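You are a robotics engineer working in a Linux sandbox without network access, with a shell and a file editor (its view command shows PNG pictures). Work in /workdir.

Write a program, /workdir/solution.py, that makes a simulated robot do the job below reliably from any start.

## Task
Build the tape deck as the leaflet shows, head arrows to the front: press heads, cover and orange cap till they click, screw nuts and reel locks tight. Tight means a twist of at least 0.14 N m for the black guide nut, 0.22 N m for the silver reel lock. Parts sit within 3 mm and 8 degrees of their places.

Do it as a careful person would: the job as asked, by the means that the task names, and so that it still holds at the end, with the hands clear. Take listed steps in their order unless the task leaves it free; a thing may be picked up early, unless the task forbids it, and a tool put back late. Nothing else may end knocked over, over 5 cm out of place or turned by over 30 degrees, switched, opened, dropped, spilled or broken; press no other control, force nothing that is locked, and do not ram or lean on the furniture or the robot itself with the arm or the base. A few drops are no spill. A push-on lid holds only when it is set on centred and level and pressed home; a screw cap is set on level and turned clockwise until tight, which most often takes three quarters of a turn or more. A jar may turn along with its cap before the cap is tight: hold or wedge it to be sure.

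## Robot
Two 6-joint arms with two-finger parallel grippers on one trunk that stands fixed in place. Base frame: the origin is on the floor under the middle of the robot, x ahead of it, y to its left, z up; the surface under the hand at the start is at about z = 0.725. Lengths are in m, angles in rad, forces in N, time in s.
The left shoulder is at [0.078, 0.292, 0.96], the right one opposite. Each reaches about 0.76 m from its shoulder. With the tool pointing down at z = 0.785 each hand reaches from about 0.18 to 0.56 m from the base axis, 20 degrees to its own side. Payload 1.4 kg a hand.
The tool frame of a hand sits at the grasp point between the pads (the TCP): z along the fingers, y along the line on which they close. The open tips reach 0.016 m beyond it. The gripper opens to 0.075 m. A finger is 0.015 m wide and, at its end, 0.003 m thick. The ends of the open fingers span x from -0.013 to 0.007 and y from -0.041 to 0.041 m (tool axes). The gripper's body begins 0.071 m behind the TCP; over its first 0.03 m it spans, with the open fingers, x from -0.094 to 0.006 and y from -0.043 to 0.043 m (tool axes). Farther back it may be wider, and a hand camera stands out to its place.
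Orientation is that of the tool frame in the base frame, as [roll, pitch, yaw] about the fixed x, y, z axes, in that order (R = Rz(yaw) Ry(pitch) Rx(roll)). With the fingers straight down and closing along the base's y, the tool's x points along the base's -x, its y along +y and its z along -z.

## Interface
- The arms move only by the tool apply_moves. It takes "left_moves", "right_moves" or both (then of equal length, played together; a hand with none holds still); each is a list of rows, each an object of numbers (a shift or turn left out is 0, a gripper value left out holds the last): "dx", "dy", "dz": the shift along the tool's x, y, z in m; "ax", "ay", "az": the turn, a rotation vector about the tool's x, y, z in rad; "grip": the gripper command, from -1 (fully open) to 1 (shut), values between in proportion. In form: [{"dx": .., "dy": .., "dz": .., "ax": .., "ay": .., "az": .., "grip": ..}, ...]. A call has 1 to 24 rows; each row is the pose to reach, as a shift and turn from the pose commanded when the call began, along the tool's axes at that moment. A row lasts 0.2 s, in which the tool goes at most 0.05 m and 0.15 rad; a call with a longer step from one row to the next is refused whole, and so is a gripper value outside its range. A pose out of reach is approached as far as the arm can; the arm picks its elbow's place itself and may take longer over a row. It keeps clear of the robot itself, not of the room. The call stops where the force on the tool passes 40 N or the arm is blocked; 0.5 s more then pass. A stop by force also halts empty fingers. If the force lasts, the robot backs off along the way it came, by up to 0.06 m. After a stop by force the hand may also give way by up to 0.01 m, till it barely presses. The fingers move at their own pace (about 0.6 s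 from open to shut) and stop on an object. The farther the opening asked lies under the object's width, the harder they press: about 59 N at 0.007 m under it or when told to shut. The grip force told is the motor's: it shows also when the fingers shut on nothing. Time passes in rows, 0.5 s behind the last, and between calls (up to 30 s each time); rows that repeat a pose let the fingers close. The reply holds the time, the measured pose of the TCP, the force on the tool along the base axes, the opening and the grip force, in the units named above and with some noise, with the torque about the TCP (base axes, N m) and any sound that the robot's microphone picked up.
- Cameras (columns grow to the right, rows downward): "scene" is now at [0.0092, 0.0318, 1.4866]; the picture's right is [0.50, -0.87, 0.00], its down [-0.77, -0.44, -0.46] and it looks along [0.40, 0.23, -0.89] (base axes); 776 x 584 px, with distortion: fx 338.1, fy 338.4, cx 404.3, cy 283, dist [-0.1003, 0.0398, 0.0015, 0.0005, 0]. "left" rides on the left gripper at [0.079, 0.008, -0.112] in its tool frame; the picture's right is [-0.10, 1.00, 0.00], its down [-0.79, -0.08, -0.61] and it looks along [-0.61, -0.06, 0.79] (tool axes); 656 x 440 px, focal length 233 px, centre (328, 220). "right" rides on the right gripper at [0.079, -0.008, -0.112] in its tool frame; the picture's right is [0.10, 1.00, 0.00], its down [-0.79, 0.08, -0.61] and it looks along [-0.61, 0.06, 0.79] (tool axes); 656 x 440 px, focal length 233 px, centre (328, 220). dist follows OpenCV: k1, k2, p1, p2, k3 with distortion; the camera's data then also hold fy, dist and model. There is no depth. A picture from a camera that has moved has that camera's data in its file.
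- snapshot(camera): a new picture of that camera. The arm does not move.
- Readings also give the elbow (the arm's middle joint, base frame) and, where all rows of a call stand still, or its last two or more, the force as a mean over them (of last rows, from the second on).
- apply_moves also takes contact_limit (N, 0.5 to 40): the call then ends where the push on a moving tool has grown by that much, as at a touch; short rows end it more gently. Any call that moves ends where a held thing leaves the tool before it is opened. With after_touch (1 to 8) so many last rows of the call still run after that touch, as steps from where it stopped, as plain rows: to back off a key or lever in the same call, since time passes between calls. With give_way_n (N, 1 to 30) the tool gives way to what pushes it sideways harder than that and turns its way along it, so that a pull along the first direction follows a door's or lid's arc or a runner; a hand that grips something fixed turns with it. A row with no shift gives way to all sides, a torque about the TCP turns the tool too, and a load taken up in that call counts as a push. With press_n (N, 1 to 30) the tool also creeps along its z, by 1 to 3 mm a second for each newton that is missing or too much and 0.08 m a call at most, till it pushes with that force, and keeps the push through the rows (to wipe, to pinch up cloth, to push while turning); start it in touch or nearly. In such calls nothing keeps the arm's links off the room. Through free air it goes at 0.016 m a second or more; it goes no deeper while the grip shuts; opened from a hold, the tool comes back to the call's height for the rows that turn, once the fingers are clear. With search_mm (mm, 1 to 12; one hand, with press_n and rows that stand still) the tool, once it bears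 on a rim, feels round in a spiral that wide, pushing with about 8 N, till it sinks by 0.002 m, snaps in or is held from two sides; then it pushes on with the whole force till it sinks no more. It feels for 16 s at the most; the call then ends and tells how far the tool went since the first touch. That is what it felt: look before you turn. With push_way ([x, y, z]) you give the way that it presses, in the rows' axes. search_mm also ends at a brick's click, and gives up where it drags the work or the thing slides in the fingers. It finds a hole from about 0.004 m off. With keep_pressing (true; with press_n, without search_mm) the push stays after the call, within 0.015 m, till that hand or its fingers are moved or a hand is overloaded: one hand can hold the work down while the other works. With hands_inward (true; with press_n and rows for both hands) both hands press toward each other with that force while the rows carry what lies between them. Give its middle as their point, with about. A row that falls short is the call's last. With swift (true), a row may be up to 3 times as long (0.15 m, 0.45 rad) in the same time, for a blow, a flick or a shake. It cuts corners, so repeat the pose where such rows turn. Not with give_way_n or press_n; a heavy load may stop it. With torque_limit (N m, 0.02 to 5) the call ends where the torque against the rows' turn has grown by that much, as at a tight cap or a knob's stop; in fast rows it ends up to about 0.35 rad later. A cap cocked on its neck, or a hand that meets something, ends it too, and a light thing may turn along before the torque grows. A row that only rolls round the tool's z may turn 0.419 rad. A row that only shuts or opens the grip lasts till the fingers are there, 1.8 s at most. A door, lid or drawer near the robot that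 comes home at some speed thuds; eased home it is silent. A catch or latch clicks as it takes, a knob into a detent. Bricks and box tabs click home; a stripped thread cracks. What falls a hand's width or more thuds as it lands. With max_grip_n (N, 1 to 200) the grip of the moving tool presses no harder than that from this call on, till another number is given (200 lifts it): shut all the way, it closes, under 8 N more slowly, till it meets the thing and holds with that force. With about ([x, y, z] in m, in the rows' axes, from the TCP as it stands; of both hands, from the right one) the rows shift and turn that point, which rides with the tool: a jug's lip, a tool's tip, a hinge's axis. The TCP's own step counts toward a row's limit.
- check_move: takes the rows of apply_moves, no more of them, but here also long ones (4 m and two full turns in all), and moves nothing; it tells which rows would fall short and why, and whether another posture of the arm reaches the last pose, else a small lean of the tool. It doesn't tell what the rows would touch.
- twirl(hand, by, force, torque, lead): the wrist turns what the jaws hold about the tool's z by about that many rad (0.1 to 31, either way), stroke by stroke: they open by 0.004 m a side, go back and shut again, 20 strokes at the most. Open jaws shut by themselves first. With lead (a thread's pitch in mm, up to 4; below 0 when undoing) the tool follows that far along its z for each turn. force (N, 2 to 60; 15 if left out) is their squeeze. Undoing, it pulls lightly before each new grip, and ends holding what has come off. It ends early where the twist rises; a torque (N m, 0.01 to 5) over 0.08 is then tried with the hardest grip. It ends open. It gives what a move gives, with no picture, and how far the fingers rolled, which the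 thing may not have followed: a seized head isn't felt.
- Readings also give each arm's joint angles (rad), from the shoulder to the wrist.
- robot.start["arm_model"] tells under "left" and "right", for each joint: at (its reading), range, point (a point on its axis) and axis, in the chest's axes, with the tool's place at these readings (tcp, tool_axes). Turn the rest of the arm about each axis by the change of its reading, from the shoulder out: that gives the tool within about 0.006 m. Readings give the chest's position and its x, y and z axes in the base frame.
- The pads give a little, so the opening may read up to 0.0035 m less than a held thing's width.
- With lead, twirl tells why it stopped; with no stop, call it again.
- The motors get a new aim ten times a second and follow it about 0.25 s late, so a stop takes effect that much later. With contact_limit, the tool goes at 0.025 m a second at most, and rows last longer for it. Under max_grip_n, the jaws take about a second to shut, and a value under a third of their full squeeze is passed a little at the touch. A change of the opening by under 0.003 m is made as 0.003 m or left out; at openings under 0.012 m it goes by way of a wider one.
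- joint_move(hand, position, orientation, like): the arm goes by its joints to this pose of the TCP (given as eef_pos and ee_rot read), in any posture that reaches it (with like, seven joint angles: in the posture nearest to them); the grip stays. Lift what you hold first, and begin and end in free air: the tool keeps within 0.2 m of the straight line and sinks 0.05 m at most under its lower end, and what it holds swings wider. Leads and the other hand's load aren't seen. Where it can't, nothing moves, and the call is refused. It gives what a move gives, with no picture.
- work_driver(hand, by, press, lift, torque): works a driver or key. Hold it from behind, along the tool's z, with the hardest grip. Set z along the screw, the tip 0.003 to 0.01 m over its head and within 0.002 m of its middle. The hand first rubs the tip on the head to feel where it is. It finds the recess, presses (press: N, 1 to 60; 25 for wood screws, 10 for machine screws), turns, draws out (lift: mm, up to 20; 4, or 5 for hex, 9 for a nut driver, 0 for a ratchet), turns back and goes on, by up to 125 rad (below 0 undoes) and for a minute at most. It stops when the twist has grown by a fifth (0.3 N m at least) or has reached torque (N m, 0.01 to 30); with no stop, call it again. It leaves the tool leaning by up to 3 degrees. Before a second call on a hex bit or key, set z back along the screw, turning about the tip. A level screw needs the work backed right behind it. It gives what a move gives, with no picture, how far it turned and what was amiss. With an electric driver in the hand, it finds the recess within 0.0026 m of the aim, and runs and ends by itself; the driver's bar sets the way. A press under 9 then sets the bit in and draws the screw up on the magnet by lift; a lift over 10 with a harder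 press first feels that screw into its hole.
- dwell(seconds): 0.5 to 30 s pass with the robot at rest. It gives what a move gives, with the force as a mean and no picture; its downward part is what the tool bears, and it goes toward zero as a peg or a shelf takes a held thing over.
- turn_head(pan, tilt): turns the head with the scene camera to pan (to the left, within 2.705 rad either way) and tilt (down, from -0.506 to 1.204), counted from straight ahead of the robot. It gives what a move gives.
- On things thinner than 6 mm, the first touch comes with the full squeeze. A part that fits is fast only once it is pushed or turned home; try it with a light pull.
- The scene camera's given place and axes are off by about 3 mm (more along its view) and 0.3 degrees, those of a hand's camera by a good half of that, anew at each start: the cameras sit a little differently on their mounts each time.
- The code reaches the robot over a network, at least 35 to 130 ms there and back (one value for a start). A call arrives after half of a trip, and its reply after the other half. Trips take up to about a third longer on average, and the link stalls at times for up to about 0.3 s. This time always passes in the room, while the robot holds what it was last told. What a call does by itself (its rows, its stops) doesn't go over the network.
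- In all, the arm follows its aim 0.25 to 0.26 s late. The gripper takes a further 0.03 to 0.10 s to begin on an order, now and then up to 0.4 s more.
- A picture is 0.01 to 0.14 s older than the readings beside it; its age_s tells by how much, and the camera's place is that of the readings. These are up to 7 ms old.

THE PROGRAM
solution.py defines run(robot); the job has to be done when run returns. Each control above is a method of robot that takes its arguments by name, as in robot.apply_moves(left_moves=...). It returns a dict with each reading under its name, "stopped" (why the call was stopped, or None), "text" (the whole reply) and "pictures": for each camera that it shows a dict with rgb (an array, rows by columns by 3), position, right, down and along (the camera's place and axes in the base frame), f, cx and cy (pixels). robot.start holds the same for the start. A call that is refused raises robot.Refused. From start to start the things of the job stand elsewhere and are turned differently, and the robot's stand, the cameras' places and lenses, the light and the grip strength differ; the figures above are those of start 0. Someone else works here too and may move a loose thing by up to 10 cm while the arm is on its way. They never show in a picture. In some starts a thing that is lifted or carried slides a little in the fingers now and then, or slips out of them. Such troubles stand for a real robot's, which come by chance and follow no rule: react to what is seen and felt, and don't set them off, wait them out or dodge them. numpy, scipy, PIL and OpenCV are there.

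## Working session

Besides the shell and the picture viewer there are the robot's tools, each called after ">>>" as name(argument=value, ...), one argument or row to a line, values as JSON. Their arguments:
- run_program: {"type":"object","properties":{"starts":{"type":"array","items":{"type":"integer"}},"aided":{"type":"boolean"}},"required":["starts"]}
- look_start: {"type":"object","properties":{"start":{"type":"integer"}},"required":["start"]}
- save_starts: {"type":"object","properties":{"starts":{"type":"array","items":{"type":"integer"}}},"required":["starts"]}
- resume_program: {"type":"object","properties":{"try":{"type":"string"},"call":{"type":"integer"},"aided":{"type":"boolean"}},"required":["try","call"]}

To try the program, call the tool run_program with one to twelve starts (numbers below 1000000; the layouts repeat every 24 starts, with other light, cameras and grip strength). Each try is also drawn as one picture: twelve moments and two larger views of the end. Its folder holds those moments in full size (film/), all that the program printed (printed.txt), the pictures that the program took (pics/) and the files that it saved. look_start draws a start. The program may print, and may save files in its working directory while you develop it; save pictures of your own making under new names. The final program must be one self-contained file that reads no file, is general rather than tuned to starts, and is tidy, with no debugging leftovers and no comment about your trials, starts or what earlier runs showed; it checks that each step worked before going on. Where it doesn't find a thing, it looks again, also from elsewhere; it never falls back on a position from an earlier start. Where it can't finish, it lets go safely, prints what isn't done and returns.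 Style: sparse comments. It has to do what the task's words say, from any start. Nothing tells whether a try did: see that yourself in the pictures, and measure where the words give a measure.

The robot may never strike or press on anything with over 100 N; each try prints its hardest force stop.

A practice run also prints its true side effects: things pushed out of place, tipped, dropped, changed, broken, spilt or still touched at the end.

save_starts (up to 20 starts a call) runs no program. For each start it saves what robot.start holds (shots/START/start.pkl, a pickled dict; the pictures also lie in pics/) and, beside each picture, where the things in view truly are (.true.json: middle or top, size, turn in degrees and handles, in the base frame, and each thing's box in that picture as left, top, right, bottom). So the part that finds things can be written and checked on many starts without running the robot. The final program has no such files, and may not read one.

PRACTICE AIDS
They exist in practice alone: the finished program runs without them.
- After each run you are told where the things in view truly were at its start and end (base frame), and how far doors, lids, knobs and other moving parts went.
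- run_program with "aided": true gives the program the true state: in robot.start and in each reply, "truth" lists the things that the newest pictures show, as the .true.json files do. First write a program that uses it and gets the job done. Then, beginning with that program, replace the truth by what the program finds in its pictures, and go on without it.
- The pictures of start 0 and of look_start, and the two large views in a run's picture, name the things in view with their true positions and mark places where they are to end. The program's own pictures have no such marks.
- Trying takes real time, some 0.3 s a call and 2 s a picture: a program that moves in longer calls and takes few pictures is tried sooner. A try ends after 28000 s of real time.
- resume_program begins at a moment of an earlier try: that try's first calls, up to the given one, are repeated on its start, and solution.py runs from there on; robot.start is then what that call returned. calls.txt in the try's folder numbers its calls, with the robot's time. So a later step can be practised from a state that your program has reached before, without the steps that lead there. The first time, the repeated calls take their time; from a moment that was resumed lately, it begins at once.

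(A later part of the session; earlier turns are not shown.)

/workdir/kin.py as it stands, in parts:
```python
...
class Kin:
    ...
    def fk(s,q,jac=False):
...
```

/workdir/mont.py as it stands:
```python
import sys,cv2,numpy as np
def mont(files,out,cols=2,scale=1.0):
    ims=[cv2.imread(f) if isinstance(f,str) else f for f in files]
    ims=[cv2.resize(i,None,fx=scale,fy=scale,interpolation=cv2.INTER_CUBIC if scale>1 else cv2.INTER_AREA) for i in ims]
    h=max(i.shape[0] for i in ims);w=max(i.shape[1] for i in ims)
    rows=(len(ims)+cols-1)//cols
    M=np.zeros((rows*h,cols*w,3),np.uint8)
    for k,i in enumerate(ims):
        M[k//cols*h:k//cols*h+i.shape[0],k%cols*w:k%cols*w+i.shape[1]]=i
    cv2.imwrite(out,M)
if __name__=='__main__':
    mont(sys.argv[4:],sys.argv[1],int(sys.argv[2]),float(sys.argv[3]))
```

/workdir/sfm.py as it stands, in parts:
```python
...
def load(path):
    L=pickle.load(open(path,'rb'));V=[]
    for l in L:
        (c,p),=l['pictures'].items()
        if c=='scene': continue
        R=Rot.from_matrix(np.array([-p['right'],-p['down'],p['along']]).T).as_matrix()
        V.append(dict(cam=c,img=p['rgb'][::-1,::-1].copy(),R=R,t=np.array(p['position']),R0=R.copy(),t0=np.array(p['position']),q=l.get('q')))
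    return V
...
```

```bash
cd /workdir; cat solution.py; cat sfm.py; cat kfit.py; ls runs; cat shots/0/pics/000_scene.true.json | head -c 2500
```

```text
import numpy as np, time, pickle
from scipy.spatial.transform import Rotation as Rot
D=np.diag([-1.,1,-1])
def ori(pitch,yaw=0): return Rot.from_euler('z',yaw,degrees=True).as_matrix()@Rot.from_euler('y',-pitch,degrees=True).as_matrix()@D
def run(robot):
    log=[];S=dict(robot.start);out=open('out.txt','w')
    def P(*a): print(*a,file=out,flush=True)
    def pose(h): return np.array(S[h+'_eef_pos']),Rot.from_euler('xyz',S[h+'_ee_rot']).as_matrix()
    cmd={h:pose(h) for h in ('left','right')}
    def rows(h,L,grip=None,**kw):
        p,R=cmd[h];o=[]
        for a,A in L:
            d=R.T@(a-p);w=Rot.from_matrix(R.T@A).as_rotvec()
            o.append(dict(zip(['dx','dy','dz','ax','ay','az'],map(float,np.r_[d,w]))))
            if grip is not None: o[-1]['grip']=grip
        r=robot.apply_moves(**{h+'_moves':o},**kw);S.update(r);cmd[h]=L[-1]
        ex={k:v for k,v in r.items() if k not in robot.start and 'joints allow' not in k}
        if ex or r['stopped']: P('!!',r['stopped'],ex)
        return r
    def go(h,a,A,hold=1,**kw):
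        a=np.array(a,float);p,R=cmd[h];w=Rot.from_matrix(R.T@A).as_rotvec()
        n=int(max(np.linalg.norm(a-p)/0.04,np.linalg.norm(w)/0.14))+1
        L=[(p+(a-p)*k/n,R@Rot.from_rotvec(w*k/n).as_matrix()) for k in range(1,n+1)]+[(a,A)]*hold
        while L: r=rows(h,L[:24],**kw);L=L[24:]
        return r
    def jm(h,a,A):
        S.update(robot.joint_move(hand=h,position=list(map(float,a)),orientation=Rot.from_matrix(A).as_euler('xyz').tolist()));cmd[h]=(np.array(a,float),A);S.update(robot.dwell(seconds=0.5))
    def err(h):
        p,R=pose(h);return np.r_[(p-cmd[h][0])*1e3,np.degrees(Rot.from_matrix(R@cmd[h][1].T).as_rotvec())].round(1)
    def snap(h):
        r=robot.snapshot(camera=h);r['S']={k:v for k,v in S.items() if k!='pictures'};log.append(r)
    h='left'
    jm(h,[0.30,0.33,0.86],ori(0,180-110))
    for g in (-1,-0.3,0.3,1):
        go(h,*cmd[h],grip=g,hold=3);P(g,S['left_finger_gap'],S['left_gripper_force']);snap(h)
    go(h,*cmd[h],grip=-0.3,hold=3)
    jm('right',[0.30,-0.10,1.0],ori(60,70));jm('right',[0.33,-0.06,0.95],ori(80,75))
    for ya in (0,-60,-90,60):
        jm(h,[0.38,0.13,0.91],ori(0,ya));snap('right')
    jm(h,[0.30,0.30,0.85],ori(0));go(h,*cmd[h],grip=1,hold=3)
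    jm(h,[0.30,0.30,0.76],ori(0))
    def st(t): P(t,round(pose(h)[0][2]*1e3,1),err(h),S[h+'_contact_force'],S[h+'_ft_torque'],S[h+'_joint angles'],S['clock'])
    for z in [750,745,742,739,736,733,730,725,720,715,710,700,690,700,710,720,730,740,750,760]:
        go(h,[0.30,0.30,z*1e-3],ori(0),hold=2);st(z)
        if z in(745,730,700): snap(h)
    go(h,[0.30,0.30,0.72],ori(0),hold=0,contact_limit=4);st('cl');cmd[h]=pose(h)
    go(h,*cmd[h]);st('hold')
    go(h,cmd[h][0]+[0,0,.02],cmd[h][1]);st('up')
    jm(h,[0.30,0.30,0.748],ori(0));st('jm')
    for n in (3,10,25):
        go(h,*cmd[h],hold=10,press_n=n);st(f'press{n}');snap(h)
        go(h,*cmd[h]);st('hold')
    go(h,cmd[h][0]+[0,0,.04],cmd[h][1]);st('up')
    pickle.dump(log,open('log.pkl','wb'))
import numpy as np,cv2,pickle,sys
from scipy.spatial.transform import Rotation as Rot
from scipy.optimize import least_squares
from scipy.sparse import lil_matrix,csr_matrix,coo_matrix
import scipy.sparse as sp, scipy.sparse.linalg as spl
def load(path):
    L=pickle.load(open(path,'rb'));V=[]
    for l in L:
        (c,p),=l['pictures'].items()
        if c=='scene': continue
        R=Rot.from_matrix(np.array([-p['right'],-p['down'],p['along']]).T).as_matrix()
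        V.append(dict(cam=c,img=p['rgb'][::-1,::-1].copy(),R=R,t=np.array(p['position']),R0=R.copy(),t0=np.array(p['position']),q=l.get('q')))
    return V
F=232.9;C=np.array([327.5,219.5])
def gmask(V,cam):
    m=np.full((440,656),255,np.uint8)
    poly=np.array([(215,0),(180,45),(130,125),(255,262),(275,262),(272,140),(380,125),(378,250),(400,250),(502,135),(450,50),(410,0)])
    if cam=='right': poly[:,0]=655-poly[:,0]
    cv2.fillPoly(m,[poly.astype(np.int32)],0)
    return cv2.erode(m,np.ones((7,7)))
def tracks(V):
    sift=cv2.SIFT_create(contrastThreshold=0.015,enable_precise_upscale=True)
    for v in V:
        k,d=sift.detectAndCompute(cv2.cvtColor(v['img'],cv2.COLOR_RGB2GRAY),gmask(V,v['cam']))
        v['k']=np.array([x.pt for x in k]);d=np.sqrt(d/d.sum(1,keepdims=True));v['d']=d.astype(np.float32)
    par={}
    def find(a):
        while par.setdefault(a,a)!=a: a=par[a]
        return a
    for i,a in enumerate(V):
        for j in range(i):
            b=V[j]
            S=a['d']@b['d'].T;o=np.argsort(-S,1)[:,:2];r=np.arange(len(S))
            d1=np.sqrt(np.maximum(2-2*S[r,o[:,0]],0));d2=np.sqrt(2-2*S[r,o[:,1]])
            ok=(d1<0.8*d2)&(S.argmax(0)[o[:,0]]==r)
            ia=r[ok];ib=o[ok,0]
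            ra=np.c_[(a['k'][ia]-C)/F,np.ones(len(ia))]@a['R'].T;rb=np.c_[(b['k'][ib]-C)/F,np.ones(len(ia))]@b['R'].T
            ra/=np.linalg.norm(ra,axis=1)[:,None];rb/=np.linalg.norm(rb,axis=1)[:,None]
            t=a['t']-b['t'];t/=np.linalg.norm(t)
            ok=np.abs(np.cross(ra,rb)@t)<0.15
            ia=ia[ok];ib=ib[ok]
            if len(ia)<20: continue
            E,m=cv2.findEssentialMat(a['k'][ia],b['k'][ib],F,tuple(C),cv2.RANSAC,0.999,0.7)
            if m is None or m.sum()<18: continue
            for x,y in zip(ia[m[:,0]>0],ib[m[:,0]>0]): par[find((i,x))]=find((j,y))
    T={}
    for a in list(par): T.setdefault(find(a),[]).append(a)
    return [t for t in T.values() if len(t)>=3 and len({i for i,_ in t})==len(t)]
def skew(a):
    S=np.zeros(a.shape+(3,));S[...,0,1]=-a[...,2];S[...,0,2]=a[...,1];S[...,1,0]=a[...,2];S[...,1,2]=-a[...,0];S[...,2,0]=-a[...,1];S[...,2,1]=a[...,0];return S
def ba(V,T):
    ci=np.array([i for t in T for i,_ in t]);pi=np.array([n for n,t in enumerate(T) for _ in t]);uv=np.array([V[i]['k'][k] for t in T for i,k in t])
    R=np.array([v['R'] for v in V]);t=np.array([v['t'] for v in V]);nc=len(V);npn=len(T)
    rays=np.einsum('nij,nj->ni',R[ci],np.c_[(uv-C)/F,np.ones(len(uv))]);rays/=np.linalg.norm(rays,axis=1)[:,None]
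    X=np.zeros((npn,3))
    for n in range(npn):
        k=np.where(pi==n)[0];best=None
        ds=np.geomspace(0.08,4,60);P=t[ci[k[0]]]+ds[:,None]*rays[k[0]]
        d=P[:,None]-t[ci[k]];d/=np.linalg.norm(d,axis=2)[...,None]
        X[n]=P[np.linalg.norm(d-rays[k],axis=2).sum(1).argmin()]
    for it in range(45):
        sc=max(0.4,20*0.8**it)
        Y=np.einsum('nji,nj->ni',R[ci],X[pi]-t[ci]);z=np.maximum(Y[:,2],0.02)
        r=Y[:,:2]/z[:,None]*F+C-uv;e=np.linalg.norm(r,axis=1)
        w=np.sqrt(1/(1+(e/sc)**2))/sc*(Y[:,2]>0.02)
        A=np.zeros((len(r),2,3));A[:,0,0]=A[:,1,1]=F/z;A[:,:,2]=-Y[:,:2]*F/z[:,None]**2
        JX=A@R[ci].transpose(0,2,1)*w[:,None,None];Jc=np.concatenate([-JX,JX@skew(X[pi]-t[ci])],2)
        rows=np.arange(2*len(r)).reshape(-1,2,1)
        J=coo_matrix((np.r_[Jc.ravel(),JX.ravel()],(np.r_[np.broadcast_to(rows,Jc.shape).ravel(),np.broadcast_to(rows,JX.shape).ravel()],np.r_[np.broadcast_to((ci*6)[:,None,None]+np.arange(6),Jc.shape).ravel(),np.broadcast_to((nc*6+pi*3)[:,None,None]+np.arange(3),JX.shape).ravel()]))).tocsr()
        pw=np.r_[np.tile([1/0.02**2]*3+[1/0.1**2]*3,nc),np.repeat(1/(0.3*np.linalg.norm(X-t.mean(0),axis=1))**2,3)]
        pr=np.r_[np.array([np.r_[t[i]-V[i]['t0'],Rot.from_matrix(R[i]@V[i]['R0'].T).as_rotvec()] for i in range(nc)]).ravel(),np.zeros(npn*3)]
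        H=(J.T@J+sp.diags(pw)).tocsr();g=J.T@(r*w[:,None]).ravel()+pw*pr
        n=nc*6;Hp=H[n:,n:].tobsr((3,3));Hi=sp.bsr_matrix((np.linalg.inv(Hp.data),Hp.indices,Hp.indptr));B=H[:n,n:]
        dc=-np.linalg.solve((H[:n,:n]-B@Hi@B.T).toarray(),g[:n]-B@(Hi@g[n:]));dp=-(Hi@(g[n:]+B.T@dc))
        dc=dc.reshape(-1,6);t+=dc[:,:3];R=Rot.from_rotvec(dc[:,3:]).as_matrix()@R;X+=dp.reshape(-1,3)
    for i,v in enumerate(V):
        v['R']=R[i];v['t']=t[i];v['n']=int((e[ci==i]<1).sum())
    print('median err',np.median(e),len(e),npn)
    return X
if __name__=='__main__':
    V=load(sys.argv[1]);T=tracks(V);X=ba(V,T)
    for i,v in enumerate(V):
        print(i,v['n'],((v['t']-v['t0'])*1e3).round(1),np.degrees(Rot.from_matrix(v['R']@v['R0'].T).as_rotvec()).round(2));del v['d']
    pickle.dump((V,X),open(sys.argv[2],'wb'))
import numpy as np,pickle
from kin import *
from dm import DECK
cal=pickle.load(open('cal.pkl','rb'))
np.set_printoptions(suppress=True,linewidth=170,precision=2)
def feats(k,v):
    q=np.array(v['q'])[J];p,R,Jm,P=k.fk(q,True);A=Jm[3:].T;P=P*1e3
    t=DECK@v['t0']+[510,270,792];Rc=DECK@v['R0']
    Jq=np.vstack([np.cross(A,t-P).T,A.T])
    ms=[((P[1]+P[2])/2,1.47,1),((P[2]+P[3])/2,.98,2),((P[3]+P[4])/2,.47,3),(P[5],.4,4),(P[5]+R[:,2]*35+R[:,0]*10,.9,5)]
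    tau=np.array([sum(np.cross((c-P[j])*1e-3,[0,0,-9.81*m])@A[j] for c,m,l in ms if l>=j) for j in range(6)])
    Jc=np.block([[Rc,np.zeros((3,3))],[np.zeros((3,3)),Rc]])
    Jd=-np.block([[np.eye(3),np.cross([0,0,1],t-[510,270,792])[:,None]],[np.zeros((3,3)),np.array([[0],[0],[1.]])]])
    y=np.r_[DECK@(v['t']-v['t0']),DECK@Rot.from_matrix(v['R']@v['R0'].T).as_rotvec()]
    B=np.block([[DECK,np.zeros((3,3))],[np.zeros((3,3)),DECK]])
    Cn=B@np.linalg.inv(v['H'])@B.T*1.0+Jq@np.diag([.001,.0005,.0005,.001,.001,.001])**2@Jq.T+np.diag([.2]*3+[.0005]*3)**2
    return Jq,tau,Jc,Jd,y,Cn
for s,V in cal.items():
    k=Kin(pickle.load(open(f'shots/{s}/start.pkl','rb')),'left')
    Fs=[feats(k,v) for v in V if v['cam']=='left' and v['inl']>110 and v['inl']/v['vis']>.8]
    for name,sc in [('offsets',0),('offsets+sag',1)]:
        sig=np.r_[[.03]*6,np.array([0,.005,.005,.02,.02,.02])*sc+1e-9,[2]*3,[.003]*3,[.5,.5,1,.002]]
        H=np.diag(sig**-2.);g=np.zeros(len(sig));X=[]
        for Jq,tau,Jc,Jd,y,Cn in Fs:
            A=np.c_[Jq,Jq*tau,Jc,Jd];W=np.linalg.inv(Cn);H+=A.T@W@A;g+=A.T@W@y;X.append((A,y,W))
        x=np.linalg.solve(H,g);r=np.array([y-A@x for A,y,W in X]);r[:,3:]*=57.3
        print(s,name,len(X),'rms',r.std(0),'chi',np.mean([(y-A@x)@W@(y-A@x) for A,y,W in X]))
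        print('   off deg',np.degrees(x[:6]),'sag deg/Nm',np.degrees(x[6:12]),'cam',x[12:15],np.degrees(x[15:18]),'deck',x[18:21],np.degrees(x[21]).round(2))
    if s==7: print(np.array([f[1] for f in Fs])[::4]);print(r[::2])
002_start1
004_start0
005_start7
006_start0
006_start12
006_start7
007_start7
{"time_s": 0.0, "things": [{"name": "bare tape deck", "centre": [0.51, 0.27, 0.784], "size": [0.346, 0.244, 0.094], "yaw": -90.0, "tilt": 0, "foot_top_z": [0.737, 0.83], "box": [340, 167, 502, 293]}, {"name": "brass spacer", "centre": [0.293, 0.45, 0.73], "size": [0.015, 0.014, 0.01], "yaw": -158.0, "tilt": 0, "foot_top_z": [0.725, 0.735], "box": [317, 259, 323, 266]}, {"name": "guide roller", "centre": [0.316, 0.558, 0.733], "size": [0.026, 0.026, 0.016], "yaw": -145.0, "tilt": 0, "foot_top_z": [0.725, 0.741], "box": [288, 233, 299, 244]}, {"name": "brass spacer", "centre": [0.324, 0.001, 0.73], "size": [0.015, 0.014, 0.01], "yaw": -128.0, "tilt": 0, "foot_top_z": [0.725, 0.735], "box": [480, 332, 487, 339]}, {"name": "guide roller", "centre": [0.309, -0.069, 0.733], "size": [0.026, 0.026, 0.016], "yaw": 176.0, "tilt": 0, "foot_top_z": [0.725, 0.741], "box": [503, 349, 516, 362]}, {"name": "capstan sleeve", "centre": [0.453, 0.058, 0.748], "size": [0.013, 0.012, 0.022], "yaw": -90.0, "tilt": 0, "foot_top_z": [0.737, 0.759], "box": [482, 275, 489, 283]}, {"name": "rubber pinch roller", "centre": [0.453, 0.007, 0.744], "size": [0.028, 0.028, 0.014], "yaw": -90.0, "tilt": 0, "foot_top_z": [0.737, 0.751], "box": [498, 283, 510, 295]}, {"name": "full silver reel", "centre": [0.605, 0.538, 0.748], "size": [0.127, 0.127, 0.022], "yaw": -90.0, "tilt": 0, "foot_top_z": [0.737, 0.759], "box": [337, 155, 380, 188]}, {"name": "empty gold reel", "centre": [0.605, 0.002, 0.748], "size":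 [0.127, 0.127, 0.022], "yaw": -90.0, "tilt": 0, "foot_top_z": [0.737, 0.759], "box": [503, 225, 551, 267]}, {"name": "black guide nut", "centre": [0.386, 0.584, 0.743], "size": [0.026, 0.026, 0.013], "yaw": 160.0, "tilt": 0, "foot_top_z": [0.737, 0.75], "box": [296, 210, 306, 219]}, {"name": "silver reel lock", "centre": [0.455, 0.592, 0.744], "size": [0.032, 0.032, 0.014], "yaw": -90.0, "tilt": 0, "foot_top_z": [0.737, 0.751], "box": [308, 191, 320, 203]}, {"name": "black guide nut", "centre": [0.398, -0.051, 0.743], "size": [0.026, 0.026, 0.013], "yaw": -90.0, "tilt": 0, "foot_top_z": [0.737, 0.75], "box": [512, 312, 524, 324]}, {"name": "silver reel lock", "centre": [0.455, -0.052, 0.744], "size": [0.032, 0.032, 0.014], "yaw": -90.0, "tilt": 0, "foot_top_z": [0.737, 0.751], "box": [519, 292, 533, 306]}, {"name": "black erase head", "centre": [0.51, 0.537, 0.747], "size": [0.018, 0.022, 0.021], "yaw": -78.0, "tilt": 0, "foot_top_z": [0.737, 0.758], "box": [336, 185, 345, 196]}, {"name
```

View /workdir/start0/pics/000_scene.png

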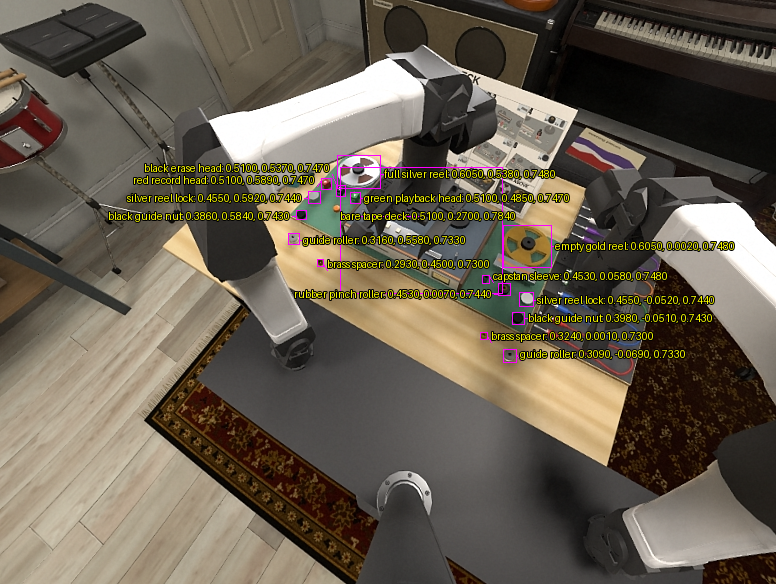

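```bash
cd /workdir; cat > t1.py <<'E'
import pickle,cv2,numpy as np
from sfm import load
from mont import mont
V=load('runs/005_start7/log.pkl')
print(len(V))
mont([V[i]['img'][...,::-1].copy() for i in (2,10,28,30,34,37)],'v/a.png',2,1.0)
E
python t1.py; cat > t2.py <<'E'
import json,glob
for s in range(24):
    T={}
    for f in sorted(glob.glob(f'shots/{s}/pics/*.true.json')):
        for t in json.load(open(f))['things']:
            T[(t['name'],tuple(t['centre']))]=t
    o=[]
    d=[t for t in T.values() if 'deck' in t['name']]
    for (n,c),t in sorted(T.items()):
        k=''.join(w[0] for w in n.split())
        if k in('btd','bs','gr','cs','egr','fsr'):o.append(f"{k}({c[0]*1e3:.0f},{c[1]*1e3:.0f}{','+str(int(t['yaw'])) if k=='btd' else ''}{' T%d'%t['tilt'] if t['tilt'] else ''})")
    print(s,len(T),' '.join(o))
E
python t2.py
```

```text
40
0 16 btd(510,270,-90) bs(293,450) bs(324,1) cs(453,58) egr(605,2) fsr(605,538) gr(309,-69) gr(316,558)
1 16 btd(510,270,-90) bs(376,509) bs(408,-9) cs(453,58) egr(605,2) fsr(605,538) gr(319,615) gr(324,-45)
2 16 btd(510,270,-90) bs(314,59) bs(408,706) cs(453,58) egr(605,2) fsr(605,538) gr(348,506 T90) gr(352,-111)
3 16 btd(510,270,-90) bs(359,599) bs(374,57) cs(655,94) egr(605,2) fsr(605,538) gr(315,643) gr(342,-31)
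4 16 btd(510,320,-90) bs(270,131) bs(356,594) cs(453,108) egr(605,52) fsr(605,588) gr(310,63) gr(320,535)
5 16 btd(510,270,-90) bs(213,77) bs(314,553) cs(453,58) egr(605,2) fsr(605,538) gr(351,525 T90) gr(353,-51)
6 16 btd(510,320,-90) bs(215,94) bs(327,492) cs(453,108) egr(605,52) fsr(605,588) gr(342,706) gr(360,46 T45)
7 16 btd(510,270,-90) bs(305,-128) bs(322,658) cs(453,58) egr(605,2) fsr(605,538) gr(317,62) gr(356,542)
8 16 btd(510,270,-90) bs(299,459) bs(326,-141) cs(654,100) egr(605,2) fsr(605,538) gr(315,-91) gr(315,602)
9 16 btd(510,320,-90) bs(203,603) bs(371,88) cs(453,108) egr(605,52) fsr(605,588) gr(318,119) gr(330,602)
10 16 btd(510,270,-90) bs(256,10) cs(453,58) egr(605,2) fsr(605,538) gr(330,-55) gr(335,481)
11 16 btd(491,364,0 T1) bs(274,132) bs(308,518) cs(453,108) egr(605,52) fsr(605,588) gr(302,657) gr(347,155)
12 16 btd(510,270,-90) bs(327,-117) bs(372,520) cs(464,44) egr(605,2) fsr(605,538) gr(300,7) gr(320,623)
13 16 btd(510,270,-90) bs(308,640) bs(365,-95) cs(453,58) egr(605,2) fsr(605,538) gr(315,443) gr(352,74)
14 16 btd(510,270,-90) bs(261,27) bs(392,513) cs(453,58) egr(605,2) fsr(605,538) gr(303,435) gr(319,22)
15 16 btd(510,270,-90) bs(238,655) bs(361,-85) cs(453,58) egr(605,2) fsr(605,538) gr(323,441) gr(347,21 T90)
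16 16 btd(510,270,-90) bs(313,677) bs(325,96) cs(453,58) egr(605,2) fsr(621,544) gr(353,402) gr(362,-135)
17 16 btd(510,270,-90) bs(276,-103) bs(296,449) cs(453,58) egr(605,2) fsr(605,538) gr(305,29) gr(306,616)
18 16 btd(510,370,-90) bs(329,142) bs(381,794) cs(453,158) egr(605,102) fsr(605,638) gr(353,-5) gr(355,651)
19 16 btd(510,270,-90) bs(252,410) bs(414,74) cs(453,58) egr(605,2) fsr(605,538) gr(310,-79) gr(332,614)
20 16 btd(510,270,-90) bs(229,506) bs(232,21) cs(453,58) egr(605,2) fsr(605,538) gr(316,58) gr(351,418)
21 16 btd(510,270,-90) bs(266,40) bs(359,601) cs(453,58) egr(605,2) fsr(605,538) gr(341,15) gr(360,668)
22 16 btd(508,336,-7) bs(272,482) bs(357,92) cs(505,137) egr(605,52) fsr(605,588) gr(309,98) gr(316,583)
23 16 btd(558,231,176) bs(217,353) bs(384,45) cs(503,8) egr(655,-48) fsr(655,488) gr(359,-81) gr(397,624)
```

View /workdir/v/a.png

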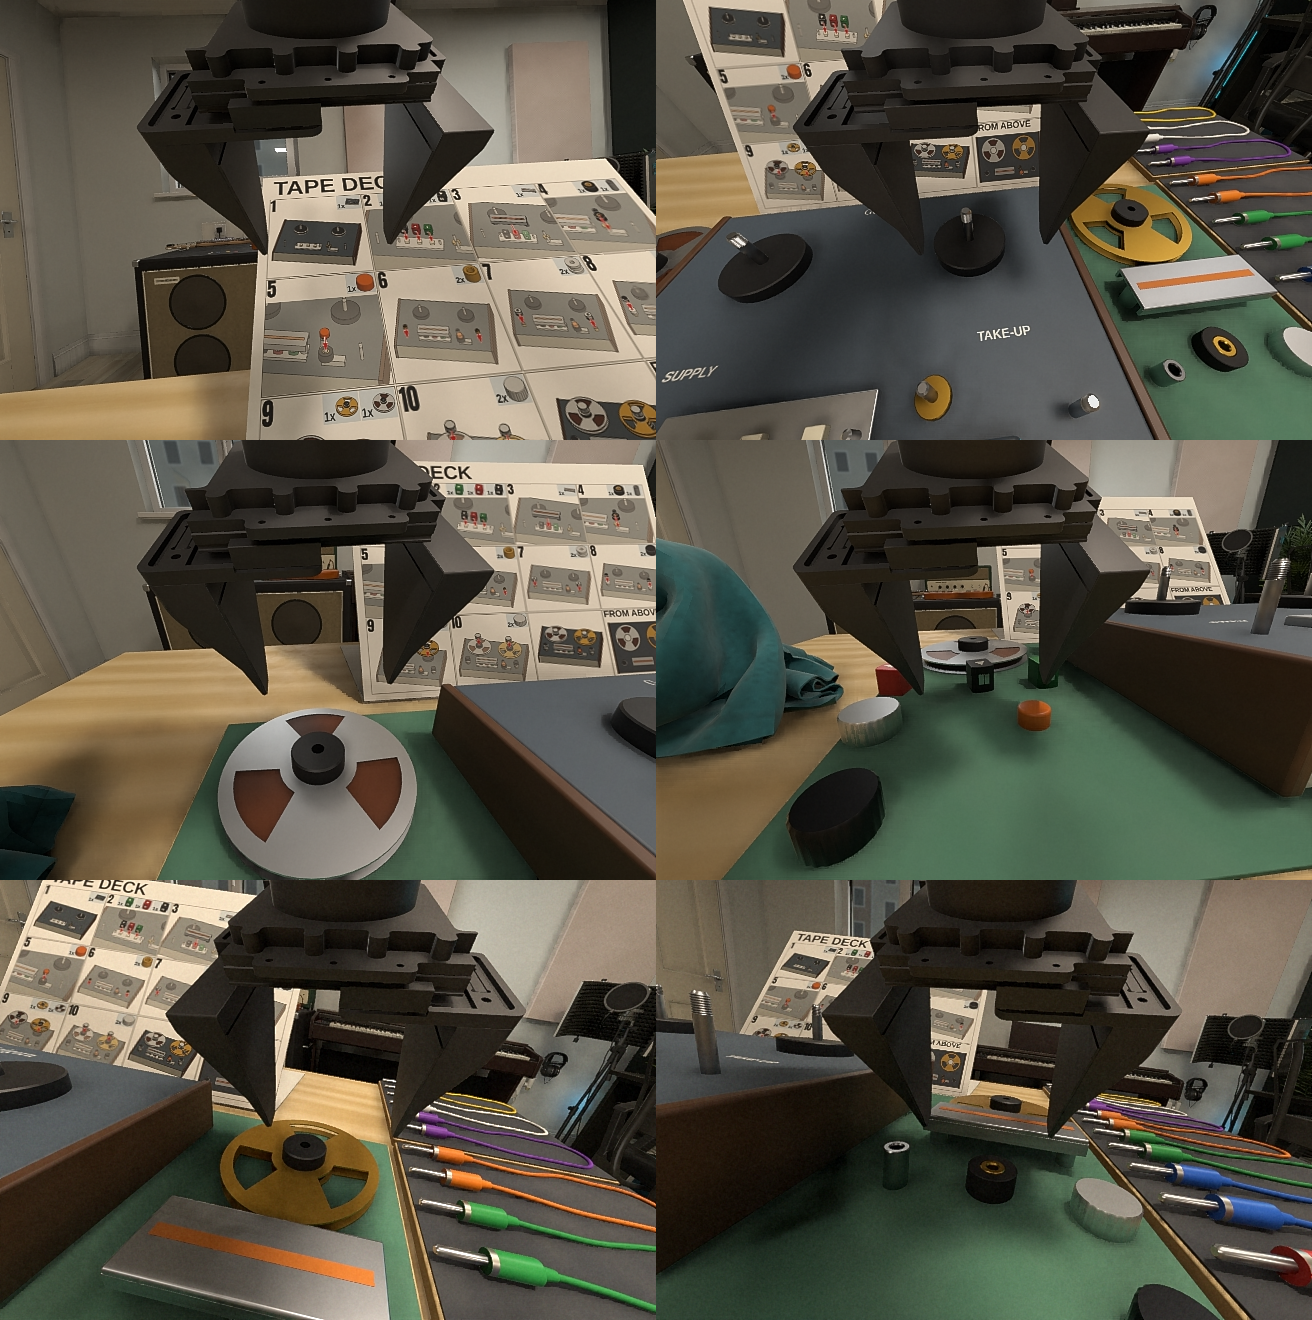

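```bash
cd /workdir; ls runs/007_start7 runs/007_start7/pics | head -40; head -c 900 runs/007_start7/calls.txt; echo; cat runs/007_start7/pics/*left.json | head -c 700; echo; python - <<'E'
import pickle,numpy as np
np.set_printoptions(suppress=True,precision=5,linewidth=160)
from kin import *
for s in range(0,24,4):
    st=pickle.load(open(f'shots/{s}/start.pkl','rb'))
    p=st['pictures']['left'];R=Rot.from_euler('xyz',st['left_ee_rot']).as_matrix()
    print({k:v for k,v in p.items() if k in('f','cx','cy','dist','fy')},R.T@(p['position']-np.array(st['left_eef_pos'])),R.T@p['along'],st['chest position'])
print(st.keys());print(p['position'],p['right']);print({k:v for k,v in st['pictures']['scene'].items() if k!='rgb'})
for h in('left','right'):
    k=Kin(st,h);p,R,Jm,P=k.fk(np.array([0,0,np.pi/2,np.pi/2,np.pi/2,0]),True);print(p,R,P,Jm[3:].T,k.rng,sep='\n')
print(pickle.load(open('model2.pkl','rb'))[0])
E
```

```text
runs/007_start7:
calls.txt
film
film.png
log.pkl
out.txt
pics
printed.txt
solution.py

runs/007_start7/pics:
000_left.json
000_left.png
000_right.json
000_right.png
000_scene.json
000_scene.png
004_left.json
004_left.png
007_left.json
007_left.png
009_left.json
009_left.png
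011_left.json
011_left.png
021_right.json
021_right.png
024_right.json
024_right.png
028_right.json
028_right.png
031_right.json
031_right.png
041_left.json
041_left.png
048_left.json
048_left.png
055_left.json
055_left.png
058_left.json
1 1.4 s joint_move
2 2.5 s dwell
3 4.0 s apply_moves
4 4.1 s snapshot
5 5.7 s apply_moves
6 5.8 s snapshot
7 7.4 s apply_moves
8 7.6 s snapshot
9 9.2 s apply_moves
10 9.3 s snapshot
11 11.1 s apply_moves
12 12.5 s joint_move
13 13.6 s dwell
14 14.8 s joint_move
15 16.0 s dwell
16 17.3 s joint_move
17 18.4 s dwell
18 18.5 s snapshot
19 19.7 s joint_move
20 20.9 s dwell
21 21.0 s snapshot
22 22.0 s joint_move
23 23.1 s dwell
24 23.2 s snapshot
25 24.9 s joint_move
26 26.1 s dwell
27 26.2 s snapshot
28 27.5 s joint_move
29 28.6 s dwell
30 30.4 s apply_moves
31 31.4 s joint_move
32 32.6 s dwell
33 33.8 s apply_moves
34 35.0 s apply_moves
35 35.1 s snapshot
36 36.5 s apply_moves
37 37.8 s apply_moves
38 39.0 s apply_moves
39 40.2 s apply_moves
40 41.5 s apply_moves
41 41.6 s snapshot
42 42.8 s apply_moves
43 44.0 s apply_moves
44 45.2 s apply_moves
45 46.5 s apply_moves
46 47.5 s apply_moves

{"position": [0.1506, 0.5072, 1.0876], "right": [0.0985, 0.9951, 0.0094], "down": [0.7872, -0.0837, 0.611], "along": [0.6088, -0.0527, -0.7915], "f": 232.9, "cx": 328.0, "cy": 220.0, "age_s": 0.043}{"position": [0.2667, 0.2598, 0.974], "right": [-0.9018, 0.4322, -0.0059], "down": [0.3378, 0.7132, 0.6142], "along": [0.2698, 0.5518, -0.7892], "f": 232.9, "cx": 328.0, "cy": 220.0, "age_s": 0.055}{"position": [0.2667, 0.2601, 0.9737], "right": [-0.9021, 0.4315, -0.0049], "down": [0.338, 0.7137, 0.6134], "along": [0.2683, 0.5517, -0.7897], "f": 232.9, "cx": 328.0, "cy": 220.0, "age_s": 0.032}{"position": [0.2666, 0.2601, 0.9738], "right": [-0.9024, 0.431, -0.0042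], "down": [0.3382, 0.7141, 0.6129
{'f': 232.9, 'cx': 328.0, 'cy': 220.0} [ 0.07883  0.00855 -0.11264] [-0.60968 -0.05988  0.79029] [0.0001, 0.0001, 0.96]
{'f': 232.9, 'cx': 328.0, 'cy': 220.0} [ 0.07965  0.00775 -0.11284] [-0.60986 -0.05849  0.79034] [-0.0001, 0.0001, 0.9599]
{'f': 232.9, 'cx': 328.0, 'cy': 220.0} [ 0.07828  0.00844 -0.11248] [-0.60873 -0.06043  0.79115] [0.0002, -0.0, 0.9601]
{'f': 232.9, 'cx': 328.0, 'cy': 220.0} [ 0.0789   0.00755 -0.11269] [-0.60852 -0.05991  0.79121] [0.0001, 0.0001, 0.9601]
{'f': 232.9, 'cx': 328.0, 'cy': 220.0} [ 0.07907  0.00686 -0.11278] [-0.60854 -0.06043  0.79127] [0.0002, 0.0001, 0.9599]
{'f': 232.9, 'cx': 328.0, 'cy': 220.0} [ 0.07819  0.00784 -0.11271] [-0.60892 -0.06003  0.79091] [-0.0001, -0.0001, 0.9599]
dict_keys(['stopped', 'text', 'clock', 'left_eef_pos', 'left_ee_rot', 'left_contact_force', 'left_ft_torque', 'left_finger_gap', 'left_gripper_force', 'left_joint angles', 'left_elbow', 'right_eef_pos', 'right_ee_rot', 'right_contact_force', 'right_ft_torque', 'right_finger_gap', 'right_gripper_force', 'right_joint angles', 'right_elbow', 'chest position', 'chest axes', 'head pan, tilt', 'pictures', 'arm_model'])
[0.1501 0.5023 1.1182] [0.0955 0.9954 0.0118]
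{'position': array([0.0144, 0.0242, 1.488 ]), 'right': array([ 0.3713, -0.9285,  0.    ]), 'down': array([-0.8152, -0.326 , -0.4787]), 'along': array([ 0.4445,  0.1777, -0.878 ]), 'f': 441.0, 'cx': 404.3, 'cy': 283.0, 'fy': 441.3, 'dist': array([-0.1003,  0.0398,  0.0015,  0.0005,  0.    ]), 'model': 'radial', 'age_s': 0.032}
[0.28095 0.29999 1.04367]
[[-1.       0.00008 -0.00005]
 [ 0.00008  1.      -0.00004]
 [ 0.00005 -0.00004 -1.     ]]
[[0.06    0.3     0.9191 ]
 [0.08003 0.29997 0.96   ]
 [0.08002 0.30003 1.22398]
 [0.32504 0.29995 1.28399]
 [0.36452 0.30003 1.20998]
 [0.32502 0.29995 1.17469]]
[[ 0.       0.      -1.     ]
 [ 0.00012  1.       0.     ]
 [ 0.00012  1.       0.     ]
 [ 0.00012  1.      -0.     ]
 [ 1.      -0.00012 -0.00005]
 [ 0.00004  0.00009  1.     ]]
[[-2.58309  3.01942]
 [-1.53589  2.05949]
 [ 0.03491  3.05433]
 [-1.53589  1.53589]
 [ 0.03491  3.10669]
 [-2.05949  2.05949]]
[ 0.28095 -0.30003  1.04371]
[[-1.       0.00012  0.00006]
 [ 0.00012  1.      -0.00011]
 [-0.00006 -0.00011 -1.     ]]
[[ 0.06    -0.3      0.9191 ]
 [ 0.07997 -0.30001  0.96   ]
 [ 0.08002 -0.3      1.22406]
 [ 0.32501 -0.29999  1.28406]
 [ 0.3645  -0.30001  1.21002]
 [ 0.32499 -0.30005  1.17476]]
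[[ 0.       0.       1.     ]
 [ 0.00006  1.       0.     ]
 [ 0.00006  1.      -0.     ]
 [ 0.00006  1.      -0.     ]
 [-1.       0.00006 -0.00008]
 [ 0.0001  -0.00012 -1.     ]]
[[-2.58309  3.01942]
 [-1.53589  2.05949]
 [ 0.03491  3.05433]
 [-1.53589  1.53589]
 [ 0.03491  3.10669]
 [-2.05949  2.05949]]
{'back': np.float64(120.42987099123027), 's0': np.float64(-113.23002460696111), 's1': np.float64(-108.98116774164492), 'tx': 83, 'ty': np.float64(46.94568287927246), 'tr': np.float64(29.809211801610022), 'th': np.float64(11.019360541359687), 'px0': np.float64(-85.60633976082974), 'px1': np.float64(25.75893976795464), 'py0': np.float64(-86.77601807305092), 'py1': np.float64(-49.18369173418803), 'ph': np.float64(5.342366071830234), 'dx': np.float64(56.04134189429686), 'dy': np.float64(-55.9785984130341), 'dr': np.float64(9.693191144034222), 'dh': np.float64(5.511113145605101), 'ch': np.float64(-2.0404928744025703), 'w0x': np.float64(-96.24812216092066), 'w0y': np.float64(-26.70873802603004), 'w1x': np.float64(99.57680586409728), 'w1y': np.float64(-26.904923423275715), 'w2x': np.float64(-60.02852733415194), 'w2y': np.float64(-95.90450094104497), 'w3x': np.float64(-30.741594628495363), 'w3y': np.float64(-95.80621979455789), 'w4x': np.float64(-0.6815186830970582), 'w4y': np.float64(-95.77324274254686), 'w5x': np.float64(1.4271302051958843), 'w5y': np.float64(105.84290850957719), 'gx': 130, 'gy': np.float64(-69.99481032490532), 'gr': np.float64(2.896927582968537), 'gh': np.float64(34.40246286177951), 'sr': np.float64(3.779784978260594), 'sh': np.float64(37.91180363743936), 'cr': np.float64(2.8821080804633192), 'chh': np.float64(29.24201800506464), 'rx': np.float64(64.04602637723374), 'ry': np.float64(-83.96166912010608), 'rr': np.float64(2.8778101070167), 'rh': np.float64(31.28802791218424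), 'k0': np.float64(-79.04139942214904), 'k1': np.float64(19.078654941252285), 'ky': np.float64(-67.9670695855168), 'kr': np.float64(2.436879200378274), 'kh': np.float64(14.39566089621691), 'e0': -60, 'e1': np.float64(-29.98870125997328), 'e2': 0, 'ey': -68, 'ea': np.float64(4.838573588020565), 'eb': np.float64(5.92335720073893), 'eh': np.float64(11.480691511566755), 'ax0': 57, 'ax1': 102, 'ay0': -90, 'ay1': -76, 'ah': 6, 'tb': np.float64(0.15646949891642978), 'db': np.float64(4.8125071186603), 'W': np.float64(164.70019742472718)}
```

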